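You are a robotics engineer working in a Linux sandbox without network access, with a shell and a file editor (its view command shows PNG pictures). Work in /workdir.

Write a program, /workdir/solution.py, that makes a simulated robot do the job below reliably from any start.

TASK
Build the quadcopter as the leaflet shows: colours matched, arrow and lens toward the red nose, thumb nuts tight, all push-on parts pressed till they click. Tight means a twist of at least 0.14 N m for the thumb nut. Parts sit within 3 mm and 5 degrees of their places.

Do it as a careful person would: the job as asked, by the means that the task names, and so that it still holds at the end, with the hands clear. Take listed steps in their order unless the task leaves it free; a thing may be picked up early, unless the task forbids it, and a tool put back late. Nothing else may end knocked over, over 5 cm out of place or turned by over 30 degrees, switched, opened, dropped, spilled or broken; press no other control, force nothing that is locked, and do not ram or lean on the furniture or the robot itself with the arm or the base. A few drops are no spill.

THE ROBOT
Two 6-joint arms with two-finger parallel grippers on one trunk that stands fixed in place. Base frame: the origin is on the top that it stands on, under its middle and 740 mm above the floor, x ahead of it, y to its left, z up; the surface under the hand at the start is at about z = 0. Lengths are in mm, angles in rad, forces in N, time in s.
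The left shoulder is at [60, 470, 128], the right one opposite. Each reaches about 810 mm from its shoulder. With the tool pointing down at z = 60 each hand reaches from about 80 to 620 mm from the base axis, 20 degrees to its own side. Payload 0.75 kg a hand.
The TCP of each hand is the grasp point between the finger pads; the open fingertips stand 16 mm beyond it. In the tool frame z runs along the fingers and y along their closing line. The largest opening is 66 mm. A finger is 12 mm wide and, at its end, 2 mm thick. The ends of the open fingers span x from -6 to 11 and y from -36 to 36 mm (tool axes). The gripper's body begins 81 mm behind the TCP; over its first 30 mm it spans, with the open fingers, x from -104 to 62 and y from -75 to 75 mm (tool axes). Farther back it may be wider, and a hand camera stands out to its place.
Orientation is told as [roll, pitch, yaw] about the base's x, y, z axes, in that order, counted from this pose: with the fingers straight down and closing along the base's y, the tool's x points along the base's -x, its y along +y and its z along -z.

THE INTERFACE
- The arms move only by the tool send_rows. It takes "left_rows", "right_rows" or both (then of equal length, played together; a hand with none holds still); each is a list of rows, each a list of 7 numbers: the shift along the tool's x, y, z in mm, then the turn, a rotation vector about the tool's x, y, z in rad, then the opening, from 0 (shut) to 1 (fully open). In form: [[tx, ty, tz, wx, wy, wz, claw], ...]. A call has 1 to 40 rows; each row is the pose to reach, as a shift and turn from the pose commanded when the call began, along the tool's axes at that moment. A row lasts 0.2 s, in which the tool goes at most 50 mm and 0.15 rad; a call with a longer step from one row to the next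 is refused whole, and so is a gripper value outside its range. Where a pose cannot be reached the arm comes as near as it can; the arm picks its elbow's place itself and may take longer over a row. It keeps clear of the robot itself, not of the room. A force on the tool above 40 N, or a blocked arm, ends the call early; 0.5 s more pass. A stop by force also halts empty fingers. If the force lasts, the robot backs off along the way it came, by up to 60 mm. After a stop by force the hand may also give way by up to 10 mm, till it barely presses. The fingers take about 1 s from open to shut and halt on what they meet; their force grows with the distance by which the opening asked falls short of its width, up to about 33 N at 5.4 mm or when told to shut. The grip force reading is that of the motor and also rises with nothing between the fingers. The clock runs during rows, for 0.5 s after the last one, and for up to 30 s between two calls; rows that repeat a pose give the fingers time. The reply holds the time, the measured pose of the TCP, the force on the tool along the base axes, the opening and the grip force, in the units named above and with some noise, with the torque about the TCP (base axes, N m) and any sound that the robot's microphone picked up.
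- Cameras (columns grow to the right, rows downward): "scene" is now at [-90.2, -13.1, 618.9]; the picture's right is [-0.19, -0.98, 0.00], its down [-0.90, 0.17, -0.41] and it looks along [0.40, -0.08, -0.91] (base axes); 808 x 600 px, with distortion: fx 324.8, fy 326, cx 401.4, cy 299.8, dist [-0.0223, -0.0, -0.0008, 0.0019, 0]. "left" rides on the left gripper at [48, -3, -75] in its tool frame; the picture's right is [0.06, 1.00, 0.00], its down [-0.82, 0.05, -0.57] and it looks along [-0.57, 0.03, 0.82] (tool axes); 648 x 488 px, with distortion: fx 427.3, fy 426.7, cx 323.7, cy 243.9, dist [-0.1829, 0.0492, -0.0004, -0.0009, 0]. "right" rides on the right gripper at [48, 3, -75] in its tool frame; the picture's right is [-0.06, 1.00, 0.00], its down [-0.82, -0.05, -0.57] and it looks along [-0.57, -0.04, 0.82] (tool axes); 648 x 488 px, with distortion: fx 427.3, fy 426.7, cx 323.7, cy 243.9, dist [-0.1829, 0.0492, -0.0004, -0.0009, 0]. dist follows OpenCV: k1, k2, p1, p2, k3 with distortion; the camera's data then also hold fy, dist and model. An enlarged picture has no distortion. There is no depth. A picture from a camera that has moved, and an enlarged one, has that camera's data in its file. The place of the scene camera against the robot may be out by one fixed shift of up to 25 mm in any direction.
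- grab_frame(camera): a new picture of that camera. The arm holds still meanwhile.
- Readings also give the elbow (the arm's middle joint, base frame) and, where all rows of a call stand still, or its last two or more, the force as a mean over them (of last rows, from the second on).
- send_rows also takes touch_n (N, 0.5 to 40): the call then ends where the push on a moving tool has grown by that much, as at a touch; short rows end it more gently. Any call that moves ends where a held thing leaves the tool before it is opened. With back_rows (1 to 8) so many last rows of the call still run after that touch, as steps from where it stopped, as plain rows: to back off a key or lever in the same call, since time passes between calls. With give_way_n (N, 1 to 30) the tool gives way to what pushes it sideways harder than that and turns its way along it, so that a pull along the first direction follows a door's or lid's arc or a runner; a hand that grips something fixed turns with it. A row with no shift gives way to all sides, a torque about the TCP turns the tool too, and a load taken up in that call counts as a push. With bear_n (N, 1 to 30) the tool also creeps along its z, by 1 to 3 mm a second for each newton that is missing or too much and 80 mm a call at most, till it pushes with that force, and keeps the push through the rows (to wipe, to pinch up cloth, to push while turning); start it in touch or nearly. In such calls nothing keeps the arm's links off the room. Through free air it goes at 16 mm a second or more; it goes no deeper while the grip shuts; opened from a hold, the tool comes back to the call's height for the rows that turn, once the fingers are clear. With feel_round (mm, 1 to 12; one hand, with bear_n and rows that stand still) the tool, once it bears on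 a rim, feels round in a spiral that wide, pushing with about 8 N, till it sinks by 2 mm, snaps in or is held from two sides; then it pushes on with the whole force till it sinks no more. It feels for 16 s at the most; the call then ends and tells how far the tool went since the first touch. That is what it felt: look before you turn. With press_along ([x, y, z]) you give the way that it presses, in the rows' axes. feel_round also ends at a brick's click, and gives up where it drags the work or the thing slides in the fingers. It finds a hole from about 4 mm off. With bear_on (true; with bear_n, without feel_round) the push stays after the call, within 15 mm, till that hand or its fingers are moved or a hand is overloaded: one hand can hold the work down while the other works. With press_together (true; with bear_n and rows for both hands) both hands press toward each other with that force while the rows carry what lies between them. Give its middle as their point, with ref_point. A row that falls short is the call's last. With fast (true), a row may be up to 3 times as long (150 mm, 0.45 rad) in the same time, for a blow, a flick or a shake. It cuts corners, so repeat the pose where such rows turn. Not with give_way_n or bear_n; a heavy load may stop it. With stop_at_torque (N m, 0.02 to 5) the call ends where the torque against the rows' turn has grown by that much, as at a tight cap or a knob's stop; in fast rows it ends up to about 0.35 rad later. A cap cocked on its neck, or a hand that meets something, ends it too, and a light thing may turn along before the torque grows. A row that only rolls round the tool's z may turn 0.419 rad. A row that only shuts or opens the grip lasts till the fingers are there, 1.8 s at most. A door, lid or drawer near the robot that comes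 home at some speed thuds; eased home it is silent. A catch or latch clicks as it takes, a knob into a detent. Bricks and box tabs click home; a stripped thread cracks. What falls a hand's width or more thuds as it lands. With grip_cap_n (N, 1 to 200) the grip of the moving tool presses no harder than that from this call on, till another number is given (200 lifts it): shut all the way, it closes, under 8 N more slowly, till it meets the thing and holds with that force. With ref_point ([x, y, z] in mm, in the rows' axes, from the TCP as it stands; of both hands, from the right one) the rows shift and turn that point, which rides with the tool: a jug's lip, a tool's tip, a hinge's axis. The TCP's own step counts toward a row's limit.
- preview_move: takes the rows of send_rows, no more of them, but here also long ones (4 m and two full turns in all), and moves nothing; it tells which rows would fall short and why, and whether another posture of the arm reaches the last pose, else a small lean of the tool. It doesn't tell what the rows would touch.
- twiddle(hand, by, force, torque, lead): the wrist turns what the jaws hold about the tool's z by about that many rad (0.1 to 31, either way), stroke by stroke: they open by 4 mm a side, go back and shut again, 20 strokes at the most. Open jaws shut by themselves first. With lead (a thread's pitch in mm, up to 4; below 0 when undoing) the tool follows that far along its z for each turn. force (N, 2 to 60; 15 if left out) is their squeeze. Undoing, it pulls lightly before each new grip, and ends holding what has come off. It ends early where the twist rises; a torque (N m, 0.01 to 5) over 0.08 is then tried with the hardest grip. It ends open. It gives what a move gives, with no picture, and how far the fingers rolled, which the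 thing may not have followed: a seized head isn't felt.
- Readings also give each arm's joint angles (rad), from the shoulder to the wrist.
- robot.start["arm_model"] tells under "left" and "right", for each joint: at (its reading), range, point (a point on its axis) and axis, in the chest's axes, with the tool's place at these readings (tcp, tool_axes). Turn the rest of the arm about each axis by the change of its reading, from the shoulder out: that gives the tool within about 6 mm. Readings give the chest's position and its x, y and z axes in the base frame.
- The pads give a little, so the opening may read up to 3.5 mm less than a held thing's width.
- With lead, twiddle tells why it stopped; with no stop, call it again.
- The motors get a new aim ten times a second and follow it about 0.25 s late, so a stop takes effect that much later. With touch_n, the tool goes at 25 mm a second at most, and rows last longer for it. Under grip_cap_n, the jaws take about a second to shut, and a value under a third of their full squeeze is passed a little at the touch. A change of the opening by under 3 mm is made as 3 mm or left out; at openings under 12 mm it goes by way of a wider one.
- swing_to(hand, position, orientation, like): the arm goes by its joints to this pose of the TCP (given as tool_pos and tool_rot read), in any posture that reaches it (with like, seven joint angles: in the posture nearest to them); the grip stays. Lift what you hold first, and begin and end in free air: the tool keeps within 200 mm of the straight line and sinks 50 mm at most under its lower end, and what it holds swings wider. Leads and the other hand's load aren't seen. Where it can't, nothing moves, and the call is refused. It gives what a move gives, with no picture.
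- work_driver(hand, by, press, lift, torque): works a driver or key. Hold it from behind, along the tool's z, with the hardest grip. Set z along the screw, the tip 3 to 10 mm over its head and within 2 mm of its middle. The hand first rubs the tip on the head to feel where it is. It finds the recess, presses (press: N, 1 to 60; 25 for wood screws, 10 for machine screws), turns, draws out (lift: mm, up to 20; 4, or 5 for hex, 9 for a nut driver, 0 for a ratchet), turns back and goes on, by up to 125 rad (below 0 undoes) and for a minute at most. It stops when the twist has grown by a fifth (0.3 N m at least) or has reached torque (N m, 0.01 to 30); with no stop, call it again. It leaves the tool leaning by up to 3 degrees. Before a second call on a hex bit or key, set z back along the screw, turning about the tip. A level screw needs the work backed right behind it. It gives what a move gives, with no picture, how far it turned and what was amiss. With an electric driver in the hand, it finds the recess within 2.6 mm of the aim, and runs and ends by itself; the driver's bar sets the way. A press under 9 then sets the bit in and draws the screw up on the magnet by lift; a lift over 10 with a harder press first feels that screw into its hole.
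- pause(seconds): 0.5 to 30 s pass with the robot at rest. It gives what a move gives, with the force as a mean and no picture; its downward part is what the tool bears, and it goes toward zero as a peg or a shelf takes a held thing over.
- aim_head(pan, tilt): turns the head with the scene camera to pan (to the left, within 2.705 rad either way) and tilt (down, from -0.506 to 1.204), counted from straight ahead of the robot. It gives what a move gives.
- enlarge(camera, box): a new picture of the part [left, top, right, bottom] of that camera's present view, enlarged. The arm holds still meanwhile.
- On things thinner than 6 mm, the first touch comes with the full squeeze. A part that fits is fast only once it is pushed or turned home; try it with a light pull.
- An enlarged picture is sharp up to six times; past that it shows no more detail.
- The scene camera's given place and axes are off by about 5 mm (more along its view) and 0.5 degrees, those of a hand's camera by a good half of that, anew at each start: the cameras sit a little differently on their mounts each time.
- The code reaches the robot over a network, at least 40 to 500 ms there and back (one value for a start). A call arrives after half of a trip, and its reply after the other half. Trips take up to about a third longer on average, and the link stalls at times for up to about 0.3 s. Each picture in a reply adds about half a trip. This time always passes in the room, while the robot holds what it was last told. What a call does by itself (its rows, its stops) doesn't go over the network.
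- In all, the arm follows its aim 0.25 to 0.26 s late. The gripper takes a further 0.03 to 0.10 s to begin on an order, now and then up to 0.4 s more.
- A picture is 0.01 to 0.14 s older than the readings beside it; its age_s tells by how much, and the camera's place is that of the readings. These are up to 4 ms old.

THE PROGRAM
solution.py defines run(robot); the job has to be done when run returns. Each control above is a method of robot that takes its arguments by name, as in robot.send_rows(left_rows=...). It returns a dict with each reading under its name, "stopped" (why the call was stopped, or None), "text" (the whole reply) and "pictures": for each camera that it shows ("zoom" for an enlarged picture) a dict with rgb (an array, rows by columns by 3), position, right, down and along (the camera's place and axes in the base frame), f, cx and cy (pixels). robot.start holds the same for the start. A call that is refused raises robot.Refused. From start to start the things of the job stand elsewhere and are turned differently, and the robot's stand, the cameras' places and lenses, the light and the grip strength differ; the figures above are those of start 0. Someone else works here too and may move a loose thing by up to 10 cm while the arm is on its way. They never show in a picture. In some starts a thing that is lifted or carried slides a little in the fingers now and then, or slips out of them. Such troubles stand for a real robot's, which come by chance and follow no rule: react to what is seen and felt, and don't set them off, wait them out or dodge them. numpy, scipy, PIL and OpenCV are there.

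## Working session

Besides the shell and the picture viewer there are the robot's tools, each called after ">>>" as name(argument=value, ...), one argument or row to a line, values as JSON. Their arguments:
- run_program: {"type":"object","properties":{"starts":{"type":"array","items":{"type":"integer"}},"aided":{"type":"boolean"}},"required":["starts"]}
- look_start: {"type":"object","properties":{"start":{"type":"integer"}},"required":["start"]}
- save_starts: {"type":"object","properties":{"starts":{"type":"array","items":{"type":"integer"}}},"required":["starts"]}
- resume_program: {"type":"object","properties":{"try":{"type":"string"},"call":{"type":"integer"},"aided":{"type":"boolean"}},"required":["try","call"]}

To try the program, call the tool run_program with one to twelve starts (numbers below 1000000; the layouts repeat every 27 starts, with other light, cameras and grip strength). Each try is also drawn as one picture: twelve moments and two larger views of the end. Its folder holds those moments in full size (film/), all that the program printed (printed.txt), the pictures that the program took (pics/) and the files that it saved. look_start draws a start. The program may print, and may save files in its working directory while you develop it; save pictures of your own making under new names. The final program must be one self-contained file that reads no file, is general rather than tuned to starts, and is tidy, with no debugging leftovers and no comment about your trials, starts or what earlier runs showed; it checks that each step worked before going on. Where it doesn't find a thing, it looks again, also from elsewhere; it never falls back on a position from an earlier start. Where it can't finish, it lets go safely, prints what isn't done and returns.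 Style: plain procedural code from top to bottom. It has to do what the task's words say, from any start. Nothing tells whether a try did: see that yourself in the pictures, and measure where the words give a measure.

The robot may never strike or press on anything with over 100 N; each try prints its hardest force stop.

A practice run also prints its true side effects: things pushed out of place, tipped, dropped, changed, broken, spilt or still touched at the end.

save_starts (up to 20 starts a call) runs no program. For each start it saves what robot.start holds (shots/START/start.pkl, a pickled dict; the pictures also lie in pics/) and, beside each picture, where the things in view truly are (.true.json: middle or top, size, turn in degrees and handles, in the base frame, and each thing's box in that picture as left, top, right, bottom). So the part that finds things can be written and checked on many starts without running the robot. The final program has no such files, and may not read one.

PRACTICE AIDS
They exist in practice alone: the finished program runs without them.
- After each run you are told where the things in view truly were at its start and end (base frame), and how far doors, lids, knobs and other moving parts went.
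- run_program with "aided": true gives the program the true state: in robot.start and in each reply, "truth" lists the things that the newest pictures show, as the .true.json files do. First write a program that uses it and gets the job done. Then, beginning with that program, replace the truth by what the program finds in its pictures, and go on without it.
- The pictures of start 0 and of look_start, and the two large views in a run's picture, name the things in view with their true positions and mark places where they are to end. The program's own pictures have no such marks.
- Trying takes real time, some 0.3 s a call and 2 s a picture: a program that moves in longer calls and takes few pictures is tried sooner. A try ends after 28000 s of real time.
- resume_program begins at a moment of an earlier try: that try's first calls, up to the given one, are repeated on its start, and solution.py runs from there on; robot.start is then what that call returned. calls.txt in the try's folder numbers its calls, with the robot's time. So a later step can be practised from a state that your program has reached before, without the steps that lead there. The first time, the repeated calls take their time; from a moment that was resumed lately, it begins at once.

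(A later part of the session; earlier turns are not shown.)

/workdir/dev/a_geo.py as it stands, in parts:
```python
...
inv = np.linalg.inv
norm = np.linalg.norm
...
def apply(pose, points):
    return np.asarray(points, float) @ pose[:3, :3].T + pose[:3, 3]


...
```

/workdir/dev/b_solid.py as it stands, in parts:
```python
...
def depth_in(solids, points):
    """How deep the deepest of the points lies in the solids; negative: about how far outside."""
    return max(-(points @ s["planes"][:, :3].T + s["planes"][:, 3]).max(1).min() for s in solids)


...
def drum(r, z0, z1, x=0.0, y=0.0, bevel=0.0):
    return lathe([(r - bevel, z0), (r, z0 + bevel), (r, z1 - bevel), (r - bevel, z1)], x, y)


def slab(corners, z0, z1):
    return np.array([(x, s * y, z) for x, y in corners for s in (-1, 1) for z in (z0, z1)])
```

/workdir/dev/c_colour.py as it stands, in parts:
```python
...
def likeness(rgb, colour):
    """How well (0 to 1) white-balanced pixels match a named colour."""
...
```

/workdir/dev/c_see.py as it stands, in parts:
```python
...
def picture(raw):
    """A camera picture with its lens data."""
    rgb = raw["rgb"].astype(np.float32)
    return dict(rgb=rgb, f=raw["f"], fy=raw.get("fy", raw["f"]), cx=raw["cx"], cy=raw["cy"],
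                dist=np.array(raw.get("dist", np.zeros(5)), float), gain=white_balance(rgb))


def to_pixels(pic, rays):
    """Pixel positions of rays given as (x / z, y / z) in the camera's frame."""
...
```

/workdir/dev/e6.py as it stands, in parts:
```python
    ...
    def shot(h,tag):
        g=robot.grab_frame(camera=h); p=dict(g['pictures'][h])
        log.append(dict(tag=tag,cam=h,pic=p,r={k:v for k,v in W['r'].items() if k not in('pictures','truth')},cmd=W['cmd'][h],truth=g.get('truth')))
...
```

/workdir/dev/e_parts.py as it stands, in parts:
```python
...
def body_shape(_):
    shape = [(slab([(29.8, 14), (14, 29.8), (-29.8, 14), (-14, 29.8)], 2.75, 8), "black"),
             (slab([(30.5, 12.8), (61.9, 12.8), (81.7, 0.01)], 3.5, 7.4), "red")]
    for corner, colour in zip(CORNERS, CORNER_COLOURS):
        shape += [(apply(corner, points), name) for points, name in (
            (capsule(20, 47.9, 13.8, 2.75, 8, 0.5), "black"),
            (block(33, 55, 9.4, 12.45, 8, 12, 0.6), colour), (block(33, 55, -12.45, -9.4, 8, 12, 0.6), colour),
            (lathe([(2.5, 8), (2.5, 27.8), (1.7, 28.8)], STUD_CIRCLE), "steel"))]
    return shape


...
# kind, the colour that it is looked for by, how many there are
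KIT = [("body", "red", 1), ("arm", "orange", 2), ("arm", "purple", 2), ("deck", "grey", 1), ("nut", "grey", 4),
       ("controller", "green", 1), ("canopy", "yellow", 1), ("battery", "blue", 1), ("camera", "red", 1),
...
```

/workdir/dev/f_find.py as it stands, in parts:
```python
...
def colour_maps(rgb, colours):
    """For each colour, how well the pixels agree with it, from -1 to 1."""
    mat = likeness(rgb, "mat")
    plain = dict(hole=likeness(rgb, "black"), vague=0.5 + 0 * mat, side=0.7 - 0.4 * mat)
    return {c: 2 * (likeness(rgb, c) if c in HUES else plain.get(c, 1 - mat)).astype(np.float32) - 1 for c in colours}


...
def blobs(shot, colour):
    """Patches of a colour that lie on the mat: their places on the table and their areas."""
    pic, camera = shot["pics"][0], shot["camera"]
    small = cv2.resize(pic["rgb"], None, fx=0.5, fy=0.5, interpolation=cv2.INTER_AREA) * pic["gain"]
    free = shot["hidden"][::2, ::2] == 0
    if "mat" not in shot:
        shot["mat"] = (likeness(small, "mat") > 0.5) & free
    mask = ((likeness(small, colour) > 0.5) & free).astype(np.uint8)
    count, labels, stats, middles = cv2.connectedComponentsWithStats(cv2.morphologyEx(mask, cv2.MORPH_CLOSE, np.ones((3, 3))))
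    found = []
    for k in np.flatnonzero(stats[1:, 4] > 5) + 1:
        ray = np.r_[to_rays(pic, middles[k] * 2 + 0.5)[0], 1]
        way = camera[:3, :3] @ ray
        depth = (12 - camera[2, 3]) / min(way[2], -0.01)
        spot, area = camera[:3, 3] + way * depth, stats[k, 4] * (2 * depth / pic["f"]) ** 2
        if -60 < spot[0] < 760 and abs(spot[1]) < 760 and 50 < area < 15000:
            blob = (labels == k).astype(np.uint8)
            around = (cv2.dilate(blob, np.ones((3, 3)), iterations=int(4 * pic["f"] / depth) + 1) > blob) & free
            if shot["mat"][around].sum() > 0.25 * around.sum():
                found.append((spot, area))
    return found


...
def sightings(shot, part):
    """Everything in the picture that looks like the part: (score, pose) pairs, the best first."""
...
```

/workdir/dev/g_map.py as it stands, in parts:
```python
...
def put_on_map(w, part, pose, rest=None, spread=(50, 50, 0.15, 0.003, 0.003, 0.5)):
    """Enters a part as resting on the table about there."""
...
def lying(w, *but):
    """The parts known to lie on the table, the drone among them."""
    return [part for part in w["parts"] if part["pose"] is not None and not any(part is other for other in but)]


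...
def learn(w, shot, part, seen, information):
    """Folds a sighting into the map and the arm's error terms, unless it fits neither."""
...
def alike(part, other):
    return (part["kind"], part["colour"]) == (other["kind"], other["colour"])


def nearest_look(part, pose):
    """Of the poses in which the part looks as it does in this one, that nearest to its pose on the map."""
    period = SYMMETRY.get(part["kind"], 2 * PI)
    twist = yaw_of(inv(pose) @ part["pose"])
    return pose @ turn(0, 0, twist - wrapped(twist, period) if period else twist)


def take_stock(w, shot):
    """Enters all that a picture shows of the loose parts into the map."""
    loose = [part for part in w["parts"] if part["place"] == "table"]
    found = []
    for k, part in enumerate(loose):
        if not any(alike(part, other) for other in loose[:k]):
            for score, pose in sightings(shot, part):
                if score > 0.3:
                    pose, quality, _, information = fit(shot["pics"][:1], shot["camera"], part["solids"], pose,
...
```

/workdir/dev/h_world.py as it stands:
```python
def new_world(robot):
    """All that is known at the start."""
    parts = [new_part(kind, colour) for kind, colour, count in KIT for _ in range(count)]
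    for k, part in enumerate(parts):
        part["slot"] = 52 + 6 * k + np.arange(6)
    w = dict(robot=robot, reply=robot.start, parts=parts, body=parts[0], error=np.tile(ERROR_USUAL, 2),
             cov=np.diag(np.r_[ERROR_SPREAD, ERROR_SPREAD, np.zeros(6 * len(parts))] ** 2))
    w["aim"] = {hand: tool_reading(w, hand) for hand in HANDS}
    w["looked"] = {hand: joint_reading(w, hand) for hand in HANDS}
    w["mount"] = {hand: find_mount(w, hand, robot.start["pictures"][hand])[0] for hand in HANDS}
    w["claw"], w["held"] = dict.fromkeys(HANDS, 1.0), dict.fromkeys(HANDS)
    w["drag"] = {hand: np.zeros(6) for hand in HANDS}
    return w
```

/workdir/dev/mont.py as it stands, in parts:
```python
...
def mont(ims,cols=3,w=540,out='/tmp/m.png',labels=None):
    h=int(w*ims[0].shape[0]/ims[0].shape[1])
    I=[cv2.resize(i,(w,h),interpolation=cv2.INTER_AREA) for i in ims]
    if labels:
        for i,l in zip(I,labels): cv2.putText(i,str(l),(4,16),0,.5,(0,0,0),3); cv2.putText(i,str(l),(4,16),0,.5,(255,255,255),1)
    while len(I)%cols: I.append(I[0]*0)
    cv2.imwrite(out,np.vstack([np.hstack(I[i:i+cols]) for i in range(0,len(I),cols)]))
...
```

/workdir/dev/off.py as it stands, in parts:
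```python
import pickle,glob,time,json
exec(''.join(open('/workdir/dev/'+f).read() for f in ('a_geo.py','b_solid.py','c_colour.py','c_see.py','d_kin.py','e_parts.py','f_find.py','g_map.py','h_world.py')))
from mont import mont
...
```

```bash
cd /workdir/dev; python - <<'E'
s=open('e_parts.py').read()
s=s.replace('''             (slab([(30.5, 12.8), (61.9, 12.8), (81.7, 0.01)], 3.5, 7.4), "red")]''','''             (slab([(30.5, 12.8), (61.9, 12.8), (81.7, 0.01)], 3.5, 7.4), "red"), (drum(15, 0, 2.75), "vague")]''')
open('e_parts.py','w').write(s)
E
cat > sv2.py <<'E'
from off import *
ims=[];lab=[]
for f in sorted(glob.glob('../runs/012*/det.pkl')):
    out,TR=pickle.load(open(f,'rb')); L=pickle.load(open(f.replace('det','log'),'rb'))[2:]
    for o,e in zip(out,L):
        for k,c,sc,q,n,T,I in o['D']:
            if k=='nut' and sc*q>.22 and o['tag']=='survey':
                p=apply(inv(o['camera'])@T,[0,0,10]); u=to_pixels(picture(e['pic']),p[:2]/p[2])
                ims.append((sc*q,cv2.resize(cv2.getRectSubPix(np.ascontiguousarray(e['pic']['rgb'][:,:,::-1]),(48,48),tuple(map(float,u))),None,fx=2,fy=2),'%.0f %.0f'%(sc*100,q*100)))
ims.sort(key=lambda x:x[0])
mont([i[1] for i in ims],cols=14,w=96,labels=[i[2] for i in ims])
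E
python sv2.py
```

```text
(no output)
```

View /tmp/m.png

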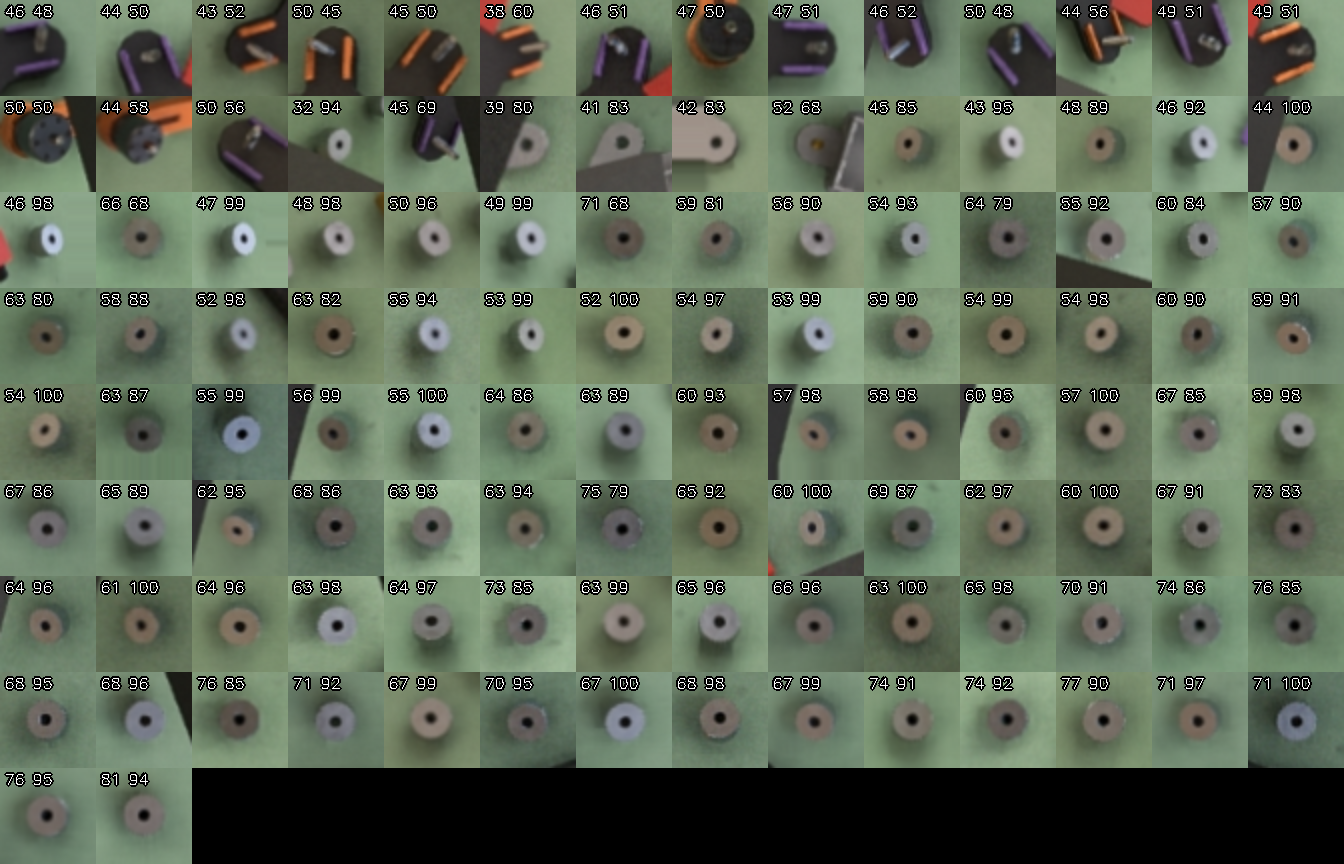

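```bash
cd /workdir/dev; python - <<'E'
s=open('g_map.py').read()
a=s.index('def take_stock'); s=s[:a]+'''def part_of_another(part, pose, others):
    """Whether what looks like this part is rather a piece of a larger one; others are (part, pose) pairs."""
    return any(other["radius"] > part["radius"]
               and depth_in(other["solids"], apply(inv(place) @ pose, [part["middle"]])) > -7 for other, place in others)


def take_stock(w, shot):
    """Enters all that a picture shows of the loose parts into the map."""
    loose = [part for part in w["parts"] if part["place"] == "table"]
    found = []
    for k, part in enumerate(loose):
        if not any(alike(part, other) for other in loose[:k]):
            for score, pose in sightings(shot, part):
                if score > 0.3:
                    pose, quality, _, information = fit(shot["pics"][:1], shot["camera"], part["solids"], pose,
                                                        [15, 15, 15, 0.08, 0.08, 0.2], [(shot["jaws"], shot["tool"])],
                                                        (10, 5, 3))
                    if score * quality > (0.37 if part["kind"] == "nut" else 0.24):
                        found.append((score * quality, part, pose, information))
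    camera, matched = shot["camera"], []
    for merit, sample, pose, information in sorted(found, key=lambda f: -f[1]["radius"] - f[0]):
        pose = shot["camera"] @ inv(camera) @ pose
        twins = [part for part in loose if alike(part, sample) and not any(part is other for other in matched)]
        if not twins or part_of_another(sample, pose, [(other, other["pose"]) for other in lying(w)]):
            continue
        part = min(twins, key=lambda twin: np.inf if twin["pose"] is None else norm(twin["pose"][:2, 3] - pose[:2, 3]))
        if part["pose"] is None or not learn(w, shot, part, nearest_look(part, pose), information):
            if part["pose"] is None or norm(apply(part["pose"], part["middle"]) - apply(pose, part["middle"])) > 18:
                part = min(twins, key=lambda twin: twin["merit"])
            if merit < part["merit"]:
                continue
            put_on_map(w, part, pose)
            learn(w, shot, part, pose, information)
        part["merit"] = max(part["merit"], merit)
        matched.append(part)
    for part in lying(w):
        if part_of_another(part, part["pose"], [(other, other["pose"]) for other in matched]):
            part.update(pose=None, merit=0.0)


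'''
open('g_map.py','w').write(s)
s=open('f_find.py').read()
s=s.replace('mask = ((likeness(small, colour) > 0.5) & free)','mask = ((colour_maps(small, [colour])[colour] > 0) & free)')
open('f_find.py','w').write(s)
s=open('e_parts.py').read()
s=s.replace('("nut", "grey", 4)','("nut", "top", 4)')
open('e_parts.py','w').write(s)
E
export OMP_NUM_THREADS=1 OPENBLAS_NUM_THREADS=1; python sv1.py '../runs/012*/log.pkl' | awk 'NR%4==2||NR%4==3' | cut -c1-330
```

```text
lost [] err [3 3 4 4 3 3 3 2 4 4 4 3 4 3 3 3] merit (0.36, 'deck') t 11
l arm1.1 deck0.9 | l deck1.1 | l body0.9 cano0.6 ante0.6 | l deck0.6 | l  | l deck1.0 | r nut0.3 nut0.2 batt0.4 prop0.8 | r body0.7 nut0.3 nut0.2 cont0.4 cano0.4 | r arm0.7 ante0.3 | r body0.4 nut0.2 cont0.1 cano0.1 | r nut0.3 | r prop1.0
lost [] err [4 3 4 5 6 7 3 4 3 3 5 4 5 5 5 2] merit (0.33, 'deck') t 11
l arm0.3 deck0.5 | l arm0.3 cano1.4 ante0.2 | l body1.0 cano0.5 prop0.8 | l arm0.4 cano0.6 ante0.2 | l arm0.6 | l  | r nut0.7 prop0.8 prop0.3 | r body1.0 prop0.3 | r cano0.4 | r nut0.8 batt-X came0.2 prop0.3 | r nut1.2 prop0.1 prop0.4 | r nut0.5 prop1.0 prop0.3
lost [] err [4 3 3 3 2 2 4 4 5 5 3 4 5 3 4 4 5] merit (0.35, 'deck') t 11
l arm1.5 arm0.8 | l body1.6 arm0.2 ante0.3 | l body1.1 nut0.3 nut0.2 prop0.5 prop0.2 | l arm0.7 arm0.5 | l deck2.0 | l arm0.6 deck-X | r nut1.0 nut0.6 batt0.7 came0.3 prop0.8 | r nut0.4 nut0.3 cont0.5 cano0.9 prop0.1 prop0.1 | r body1.0 arm1.0 nut0.3 nut0.2 | r nut0.8 nut0.1 nut0.6 cont0.2 prop0.2 prop0.2 | r nut0.5 cont0.4 prop
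lost [] err [2 2 2 1 2 3 3 2 3 2 3 3 2 2 4 2 3 2 2] merit (0.39, 'deck') t 11
l arm1.3 ante1.1 | l body0.8 arm0.7 deck0.5 nut0.1 | l body1.1 nut0.1 nut0.4 cano0.1 | l arm0.9 arm0.3 deck0.7 nut0.3 | l arm0.7 arm0.2 ante0.7 | l arm0.3 deck1.0 ante0.3 | r batt0.7 prop0.3 prop0.2 | r nut0.2 nut0.3 cano0.3 | r body0.8 arm0.7 nut0.6 cano0.1 | r nut0.4 nut0.1 cano0.1 prop0.6 | r batt0.7 prop0.3 | r nut0.9 batt0.
lost [] err [4 2 3 4 4 5 3 5 4 4 5 2 5 4 4 3] merit (0.31, 'deck') t 11
l arm0.4 | l arm1.4 arm0.4 nut0.4 | l body0.3 arm0.9 nut0.3 cont0.4 prop0.0 | l arm0.8 arm0.5 deck0.4 | l arm0.7 | l  | r cano0.4 batt1.0 came0.2 | r body0.6 cont0.3 prop0.6 | r arm0.6 arm0.1 nut0.4 nut0.2 prop0.5 | r body0.5 cont0.2 prop0.6 | r cano0.4 came0.3 prop0.2 | r cano0.8
lost [] err [2 1 1 0 1 1 0 3 2 1 3 3 3 2 2 2 2 2 3] merit (0.32, 'deck') t 10
l arm0.5 arm0.6 | l arm0.8 arm0.7 cont0.2 ante0.5 | l nut0.4 nut1.1 prop0.2 | l arm0.5 arm0.3 cont0.5 | l arm0.8 deck0.9 ante0.5 | l arm0.5 arm0.7 deck0.8 ante0.5 | r prop0.6 prop0.5 | r nut0.9 nut0.8 cano0.5 | r body1.0 cont0.1 prop0.2 | r nut0.4 nut0.5 came0.2 prop0.4 | r prop0.6 | r prop1.1
```

```bash
cd /workdir/dev; ls -la; wc -l a_geo.py b_solid.py c_colour.py c_see.py d_kin.py e_parts.py f_find.py g_map.py h_world.py; cat a_geo.py b_solid.py c_colour.py c_see.py
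```

```text
total 384
drwxr-xr-x 2 agent agent   4096 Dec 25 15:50 .
drwxr-xr-x 7 agent agent   4096 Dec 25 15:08 ..
-rw-r--r-- 1 agent agent   1700 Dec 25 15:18 a_geo.py
-rw-r--r-- 1 agent agent   1823 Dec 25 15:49 b_solid.py
-rw-r--r-- 1 agent agent  14558 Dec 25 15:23 ba.pkl
-rw-r--r-- 1 agent agent   4076 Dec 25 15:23 ba.py
-rw-r--r-- 1 agent agent   1696 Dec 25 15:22 c_colour.py
-rw-r--r-- 1 agent agent   8601 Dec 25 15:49 c_see.py
-rw-r--r-- 1 agent agent 179082 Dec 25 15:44 cal.pkl
-rw-r--r-- 1 agent agent   2473 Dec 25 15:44 cal1.py
-rw-r--r-- 1 agent agent   2156 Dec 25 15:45 cal2.py
-rw-r--r-- 1 agent agent    843 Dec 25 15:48 cal3.py
-rw-r--r-- 1 agent agent   2325 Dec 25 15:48 d_kin.py
-rw-r--r-- 1 agent agent    912 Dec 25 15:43 det1.py
-rw-r--r-- 1 agent agent    732 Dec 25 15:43 det2.py
-rw-r--r-- 1 agent agent   1244 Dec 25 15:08 e1.py
-rw-r--r-- 1 agent agent   1781 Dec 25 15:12 e2.py
-rw-r--r-- 1 agent agent    736 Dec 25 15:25 e3.py
-rw-r--r-- 1 agent agent   1605 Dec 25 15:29 e4.py
-rw-r--r-- 1 agent agent   1058 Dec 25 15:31 e5.py
-rw-r--r-- 1 agent agent   2171 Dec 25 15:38 e6.py
-rw-r--r-- 1 agent agent   5970 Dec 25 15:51 e_parts.py
-rw-r--r-- 1 agent agent   6480 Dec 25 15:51 f_find.py
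-rw-r--r-- 1 agent agent   3845 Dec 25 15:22 fing.py
-rw-r--r-- 1 agent agent    529 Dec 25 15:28 fr.py
-rw-r--r-- 1 agent agent    495 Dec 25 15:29 fr2.py
-rw-r--r-- 1 agent agent    261 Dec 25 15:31 fr3.py
-rw-r--r-- 1 agent agent  11332 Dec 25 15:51 g_map.py
-rw-r--r-- 1 agent agent    807 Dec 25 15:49 h_world.py
-rw-r--r-- 1 agent agent   3791 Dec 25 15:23 ini.py
-rw-r--r-- 1 agent agent    893 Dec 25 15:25 kin1.py
-rw-r--r-- 1 agent agent    903 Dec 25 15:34 lay.py
-rw-r--r-- 1 agent agent    540 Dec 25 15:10 mont.py
-rw-r--r-- 1 agent agent   1964 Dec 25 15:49 off.py
-rw-r--r-- 1 agent agent   5595 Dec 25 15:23 pm.py
-rw-r--r-- 1 agent agent  11322 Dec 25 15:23 poses.pkl
-rw-r--r-- 1 agent agent   1093 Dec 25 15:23 rep.py
-rw-r--r-- 1 agent agent    575 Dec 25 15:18 stats.py
-rw-r--r-- 1 agent agent   1581 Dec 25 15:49 sv1.py
-rw-r--r-- 1 agent agent    675 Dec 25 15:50 sv2.py
-rw-r--r-- 1 agent agent   1593 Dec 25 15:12 x0.py
   64 a_geo.py
   39 b_solid.py
   36 c_colour.py
  152 c_see.py
   49 d_kin.py
  117 e_parts.py
  118 f_find.py
  231 g_map.py
   15 h_world.py
  821 total
"""Builds the quadcopter of the leaflet with two arms, guided by the hand cameras.

Poses are 4 x 4 matrices, lengths are in mm. Every part is modelled as a few convex solids whose
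outlines are fitted to the pictures; the same fits teach how far the arms lie off their readings.
"""
import cv2
import numpy as np
from scipy.ndimage import gaussian_filter1d
from scipy.spatial import ConvexHull
from scipy.spatial.transform import Rotation

PI = np.pi
UP = np.array([0.0, 0.0, 1.0])
HANDS = ("left", "right")
inv = np.linalg.inv
norm = np.linalg.norm


# ---------------------------------------------------------------- poses

def shift(x, y=0.0, z=0.0):
    pose = np.eye(4)
    pose[:3, 3] = x if np.ndim(x) else (x, y, z)
    return pose


def turn(x, y=0.0, z=0.0):
    pose = np.eye(4)
    pose[:3, :3] = cv2.Rodrigues(np.array(x if np.ndim(x) else (x, y, z), float))[0]
    return pose


def turn_of(pose):
    return Rotation.from_matrix(pose[:3, :3]).as_rotvec()


def apply(pose, points):
    return np.asarray(points, float) @ pose[:3, :3].T + pose[:3, 3]


def nudged(pose, step):
    """The pose shifted by step[:3] and turned about its own origin by step[3:], in base axes."""
    out = turn(step[3:]) @ pose
    out[:3, 3] = pose[:3, 3] + step[:3]
    return out


def gap(pose, goal):
    """The step that nudges pose into goal."""
    return np.r_[goal[:3, 3] - pose[:3, 3], turn_of(goal @ inv(pose))]


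def yaw_of(pose):
    return np.arctan2(pose[1, 0] - pose[0, 1], pose[0, 0] + pose[1, 1])


def wrapped(angle, period=2 * PI):
    return (angle + period / 2) % period - period / 2


def unit(vectors):
    return vectors / np.maximum(norm(vectors, axis=-1, keepdims=True), 1e-9)


# ---------------------------------------------------------------- shapes

def solid(points, colour):
    """A convex solid: its corners, face planes and edges (two ends and two face normals each)."""
    points = np.array(points, float)
    hull = ConvexHull(points)
    planes, face = np.unique(np.round(hull.equations, 4) + 0.0, axis=0, return_inverse=True)
    edges = [np.r_[points[tri[k - 1]], points[tri[k - 2]], hull.equations[i, :3], hull.equations[j, :3]]
             for i, tri in enumerate(hull.simplices) for k, j in enumerate(hull.neighbors[i])
             if j > i and face[i] != face[j]]
    middle = (points.min(0) + points.max(0)) / 2
    return dict(points=points, planes=planes, edges=np.array(edges), colour=colour,
                middle=middle, radius=norm(points - middle, axis=1).max())


def depth_in(solids, points):
    """How deep the deepest of the points lies in the solids; negative: about how far outside."""
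    return max(-(points @ s["planes"][:, :3].T + s["planes"][:, 3]).max(1).min() for s in solids)


def block(x0, x1, y0, y1, z0, z1, bevel=0.0):
    low, high = np.array([x0, y0, z0], float), np.array([x1, y1, z1], float)
    signs = np.array([(i, j, k) for i in (-1, 1) for j in (-1, 1) for k in (-1, 1)])
    return np.vstack([(low + high) / 2 + signs * ((high - low) / 2 - bevel * (1 - axis)) for axis in np.eye(3)])


def lathe(profile, x=0.0, y=0.0, sides=20):
    angles = np.arange(sides) * 2 * PI / sides
    return np.array([(x + r * np.cos(a), y + r * np.sin(a), z) for r, z in profile for a in angles])


def drum(r, z0, z1, x=0.0, y=0.0, bevel=0.0):
    return lathe([(r - bevel, z0), (r, z0 + bevel), (r, z1 - bevel), (r - bevel, z1)], x, y)


def slab(corners, z0, z1):
    return np.array([(x, s * y, z) for x, y in corners for s in (-1, 1) for z in (z0, z1)])


# ---------------------------------------------------------------- colours

MAT_RGB = np.array([126.0, 150.0, 123.0])
# hue and its tolerance (degrees), range of saturation, range of brightness
HUES = dict(orange=(-33, 20, 0.11, 1, 25, 300), red=(-2, 15, 0.15, 1, 25, 300), yellow=(-70, 22, 0.11, 1, 40, 300),
            purple=(64, 30, 0.07, 1, 20, 300), blue=(122, 25, 0.10, 1, 20, 300), green=(-146, 25, 0.15, 1, 20, 300),
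            mat=(-130, 32, 0.045, 0.16, 45, 300), black=(0, 999, -1, 0.12, -50, 78), grey=(0, 75, -1, 0.12, 60, 300),
            white=(0, 999, -1, 0.07, 150, 300))
DARK = ["black", "finger"]


def ramp(value, width):
    return np.clip(0.5 + value / width, 0, 1)


def likeness(rgb, colour):
    """How well (0 to 1) white-balanced pixels match a named colour."""
    hue, tolerance, sat_low, sat_high, dim, bright = HUES[colour]
    total = rgb.sum(-1)
    u, v = (rgb[..., 0] - rgb[..., 1]) / (total + 30), (rgb[..., 2] - rgb[..., 1]) / (total + 30)
    sat = np.hypot(u, v)
    like = ramp(tolerance - np.abs(wrapped(np.degrees(np.arctan2(v, u)) - hue, 360)), 12)
    if colour == "grey":
        like = ramp(u + v + 0.06, 0.05)
    return (like * ramp(sat - sat_low, 0.04) * ramp(sat_high - sat, 0.04)
            * ramp(total / 3 - dim, 24) * ramp(bright - total / 3, 24))


def white_balance(rgb):
    """Gains that bring the mat in a picture to its usual colour."""
    pixels = rgb[::4, ::4].reshape(-1, 3)
    red, green, blue = pixels.T
    mat = pixels[(green > 60) & (green > 1.03 * red) & (green < 1.45 * red) & (green > 1.07 * blue) & (green < 1.6 * blue)]
    return (MAT_RGB / np.median(mat, 0) if len(mat) > 200 else np.ones(3)).astype(np.float32)


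# ---------------------------------------------------------------- seeing

def picture(raw):
    """A camera picture with its lens data."""
    rgb = raw["rgb"].astype(np.float32)
    return dict(rgb=rgb, f=raw["f"], fy=raw.get("fy", raw["f"]), cx=raw["cx"], cy=raw["cy"],
                dist=np.array(raw.get("dist", np.zeros(5)), float), gain=white_balance(rgb))


def to_pixels(pic, rays):
    """Pixel positions of rays given as (x / z, y / z) in the camera's frame."""
    x, y = rays[..., 0], rays[..., 1]
    k1, k2, p1, p2, _ = pic["dist"]
    r2 = x * x + y * y
    radial = 1 + r2 * (k1 + r2 * k2)
    return np.stack([pic["cx"] + pic["f"] * (x * radial + 2 * p1 * x * y + p2 * (r2 + 2 * x * x)),
                     pic["cy"] + pic["fy"] * (y * radial + 2 * p2 * x * y + p1 * (r2 + 2 * y * y))], -1)


def to_rays(pic, pixels):
    lens = np.array([[pic["f"], 0, pic["cx"]], [0, pic["fy"], pic["cy"]], [0, 0, 1]])
    return cv2.undistortPoints(np.array(pixels, float).reshape(-1, 1, 2), lens, pic["dist"]).reshape(-1, 2)


def in_frame(pic, pixels, margin):
    rows, cols = pic["rgb"].shape[:2]
    return ((pixels > margin) & (pixels < (cols - 1 - margin, rows - 1 - margin))).all(-1)


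def first_hits(things, rays):
    """Depth and running number of the first solid on each ray; things are (solids, pose in the camera)."""
    depth, which, number = np.full(len(rays), np.inf), np.full(len(rays), -1), 0
    rays = np.c_[rays, np.ones(len(rays))]
    square = (rays * rays).sum(1)
    for solids, pose in things:
        eye, ways = inv(pose)[:3, 3], rays @ pose[:3, :3]
        for s in solids:
            to_middle = s["middle"] - eye
            near = np.flatnonzero(to_middle @ to_middle - (ways @ to_middle) ** 2 / square < s["radius"] ** 2)
            if len(near):
                slope = ways[near] @ s["planes"][:, :3].T
                t = -(s["planes"][:, :3] @ eye + s["planes"][:, 3]) / np.where(slope == 0, 1e-12, slope)
                enter, leave = np.where(slope < 0, t, 0).max(1), np.where(slope < 0, np.inf, t).min(1)
                hit = (enter < leave) & (enter < depth[near])
                depth[near[hit]], which[near[hit]] = enter[hit], number
            number += 1
    return depth, which


def outline(pic, solids, pose, others=(), step=5.0):
    """Visible points on the solids' outlines, about step pixels apart; poses are in the camera's frame."""
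    eye = inv(pose)[:3, 3]
    edges = np.vstack([s["edges"] for s in solids])
    owner = np.repeat(np.arange(len(solids)), [len(s["edges"]) for s in solids])
    sight = edges[:, :3] - eye
    rim = ((sight * edges[:, 6:9]).sum(1) > 0) != ((sight * edges[:, 9:]).sum(1) > 0)
    a, b = apply(pose, edges[:, :3]), apply(pose, edges[:, 3:6])
    rim &= (a[:, 2] > 8) & (b[:, 2] > 8)
    edges, owner, a, b = edges[rim], owner[rim], a[rim], b[rim]
    along = b[:, :2] / b[:, 2:] - a[:, :2] / a[:, 2:]
    length = np.minimum(norm(along, axis=1) * pic["f"], 1500)
    ends = np.cumsum(length)
    marks = np.arange(step / 2, length.sum(), step)
    i = np.searchsorted(ends, marks)
    points = edges[i, 3:6] + (edges[i, :3] - edges[i, 3:6]) * ((ends[i] - marks) / length[i])[:, None]
    seen = apply(pose, points)
    rays, owner = seen[:, :2] / seen[:, 2:], owner[i]
    normals = unit(along[i, ::-1] * (1, -1))
    centres = apply(pose, [s["points"].mean(0) for s in solids])[owner]
    outward = (normals * (seen[:, 2:] * rays - centres[:, :2] + rays * (centres[:, 2:] - seen[:, 2:]))).sum(1)
    normals *= np.sign(outward)[:, None]
    keep = in_frame(pic, to_pixels(pic, rays), 4) & (norm(rays, axis=1) < 1.3)
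    points, rays, normals, owner, depth = points[keep], rays[keep], normals[keep], owner[keep], seen[keep, 2]
    things = [(solids, pose), *others]
    colours = np.array([s["colour"] for group, _ in things for s in group] + ["mat"])
    hit_depth, hit = first_hits(things, np.vstack([rays + normals * d / pic["f"] for d in (-0.7, 2.0)]))
    inner, outer = colours[hit].reshape(2, -1)
    keep = (hit[:len(rays)] == owner) & (inner != outer) & (hit_depth[len(rays):] > depth * (1 - 8 / pic["f"]) - 1)
    keep &= (inner != "vague") & (inner != "side") & (outer != "vague") & ~(np.isin(inner, DARK) & np.isin(outer, DARK))
    return dict(points=points[keep], rays=rays[keep], normals=normals[keep], owner=owner[keep],
                inner=inner[keep], outer=outer[keep])


def edge_candidates(pic, rim, reach):
    """Up to four likely edges across each outline point: their offsets in pixels and their merits."""
    offsets = np.arange(-reach - 4, reach + 5)
    line = rim["rays"][:, None] + rim["normals"][:, None] * offsets[:, None] / pic["f"]
    sideways = rim["normals"][:, None, ::-1] * (1, -1) / pic["f"]
    profile = 0
    for k in (-1.2, 0, 1.2):
        pixels = to_pixels(pic, line + k * sideways).astype(np.float32)
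        profile = profile + cv2.remap(pic["rgb"], pixels, None, cv2.INTER_CUBIC, borderMode=cv2.BORDER_REPLICATE) / 3
    slope = norm(gaussian_filter1d(profile, 0.9, axis=1, order=1), axis=2)
    inner, outer = np.ones((2, *slope.shape))
    for colour in set(rim["inner"]) & set(HUES):
        rows = rim["inner"] == colour
        like = likeness(profile[rows] * pic["gain"], colour)
        inner[rows] = 0.08 + 0.92 * like
        outer[rows] = 1 - 0.92 * like
    for colour in set(rim["outer"]) & set(HUES):
        rows = rim["outer"] == colour
        like = likeness(profile[rows] * pic["gain"], colour)
        outer[rows] *= 0.4 + 0.6 * like
        inner[rows] *= 1 - 0.6 * like * ~np.isin(rim["inner"][rows], ["steel"])[:, None]
    before, here, after = slope[:, 3:-5], slope[:, 4:-4], slope[:, 5:-3]
    merit = ((here >= before) & (here > after)) * here ** 2 / (here ** 2 + 6.0 ** 2)
    merit = merit * np.maximum(inner[:, 1:-7], inner[:, 2:-6]) * np.maximum(outer[:, 7:-1], outer[:, 6:-2])
    merit *= np.sqrt(here / np.maximum(cv2.dilate(here, np.ones((1, 9))), 1e-6))
    place = offsets[4:-4] + np.clip((after - before) / (2 * (2 * here - before - after) + 1e-6), -0.5, 0.5)
    best = np.argsort(-merit, axis=1)[:, :4]
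    return np.take_along_axis(place, best, 1), np.take_along_axis(merit, best, 1)


def fit(pics, camera, solids, pose, spread, others=(), reaches=(14, 6, 3), axes=None, prior=None):
    """Moves pose till the solids' outlines lie on the pictures' edges.

    spread tells how far (mm, rad, along axes) the pose may be from prior. Returns the pose, the share of
    the outline that was found, the number of outline points and the information matrix of the pictures.
    """
    prior = pose if prior is None else prior
    basis = np.kron(np.eye(2), np.eye(3) if axes is None else axes[:3, :3])
    stiffness = basis @ np.diag(1 / np.square(spread)) @ basis.T
    view = inv(camera)
    others = [(group, view @ place) for group, place in others]
    found, information = np.zeros(1), np.zeros((6, 6))
    for reach in reaches:
        columns = []
        for pic in pics:
            rim = outline(pic, solids, view @ pose, others, 7.0 if reach > 6 else 4.0)
            if len(rim["rays"]):
                columns.append((rim["points"], rim["rays"], rim["normals"], np.full(len(rim["rays"]), pic["f"]),
                                *edge_candidates(pic, rim, reach)))
        if sum(len(c[0]) for c in columns) < 8:
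            return pose, 0.0, 0, np.zeros((6, 6))
        points, rays, normals, focal, places, merits = (np.concatenate(c) for c in zip(*columns))
        for width in np.geomspace(reach * 0.7, max(reach * 0.2, 0.8), 5):
            seen = apply(view @ pose, points)
            now = seen[:, :2] / seen[:, 2:]
            scale = focal / seen[:, 2]
            misses = places - (((now - rays) * normals).sum(1) * focal)[:, None]
            weights = merits / (1 + misses ** 2 / (width ** 2 + (0.12 * scale[:, None]) ** 2)) ** 2
            best = weights.argmax(1)[:, None]
            miss, found = np.take_along_axis(misses, best, 1)[:, 0], np.take_along_axis(weights, best, 1)[:, 0]
            pull = (np.c_[normals, -(normals * now).sum(1)] * scale[:, None]) @ view[:3, :3]
            slopes = np.c_[pull, np.cross(points @ pose[:3, :3].T, pull)]
            weight = found / (0.16 + (0.08 * scale) ** 2 + 0.1 * width ** 2) * min(1, 60 / len(points))
            information = slopes.T * weight @ slopes
            pose = nudged(pose, np.linalg.solve(information + stiffness,
                                                slopes.T * weight @ miss + stiffness @ gap(pose, prior)))
    return pose, float(np.mean(np.minimum(found * 2, 1))), len(found), information
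```

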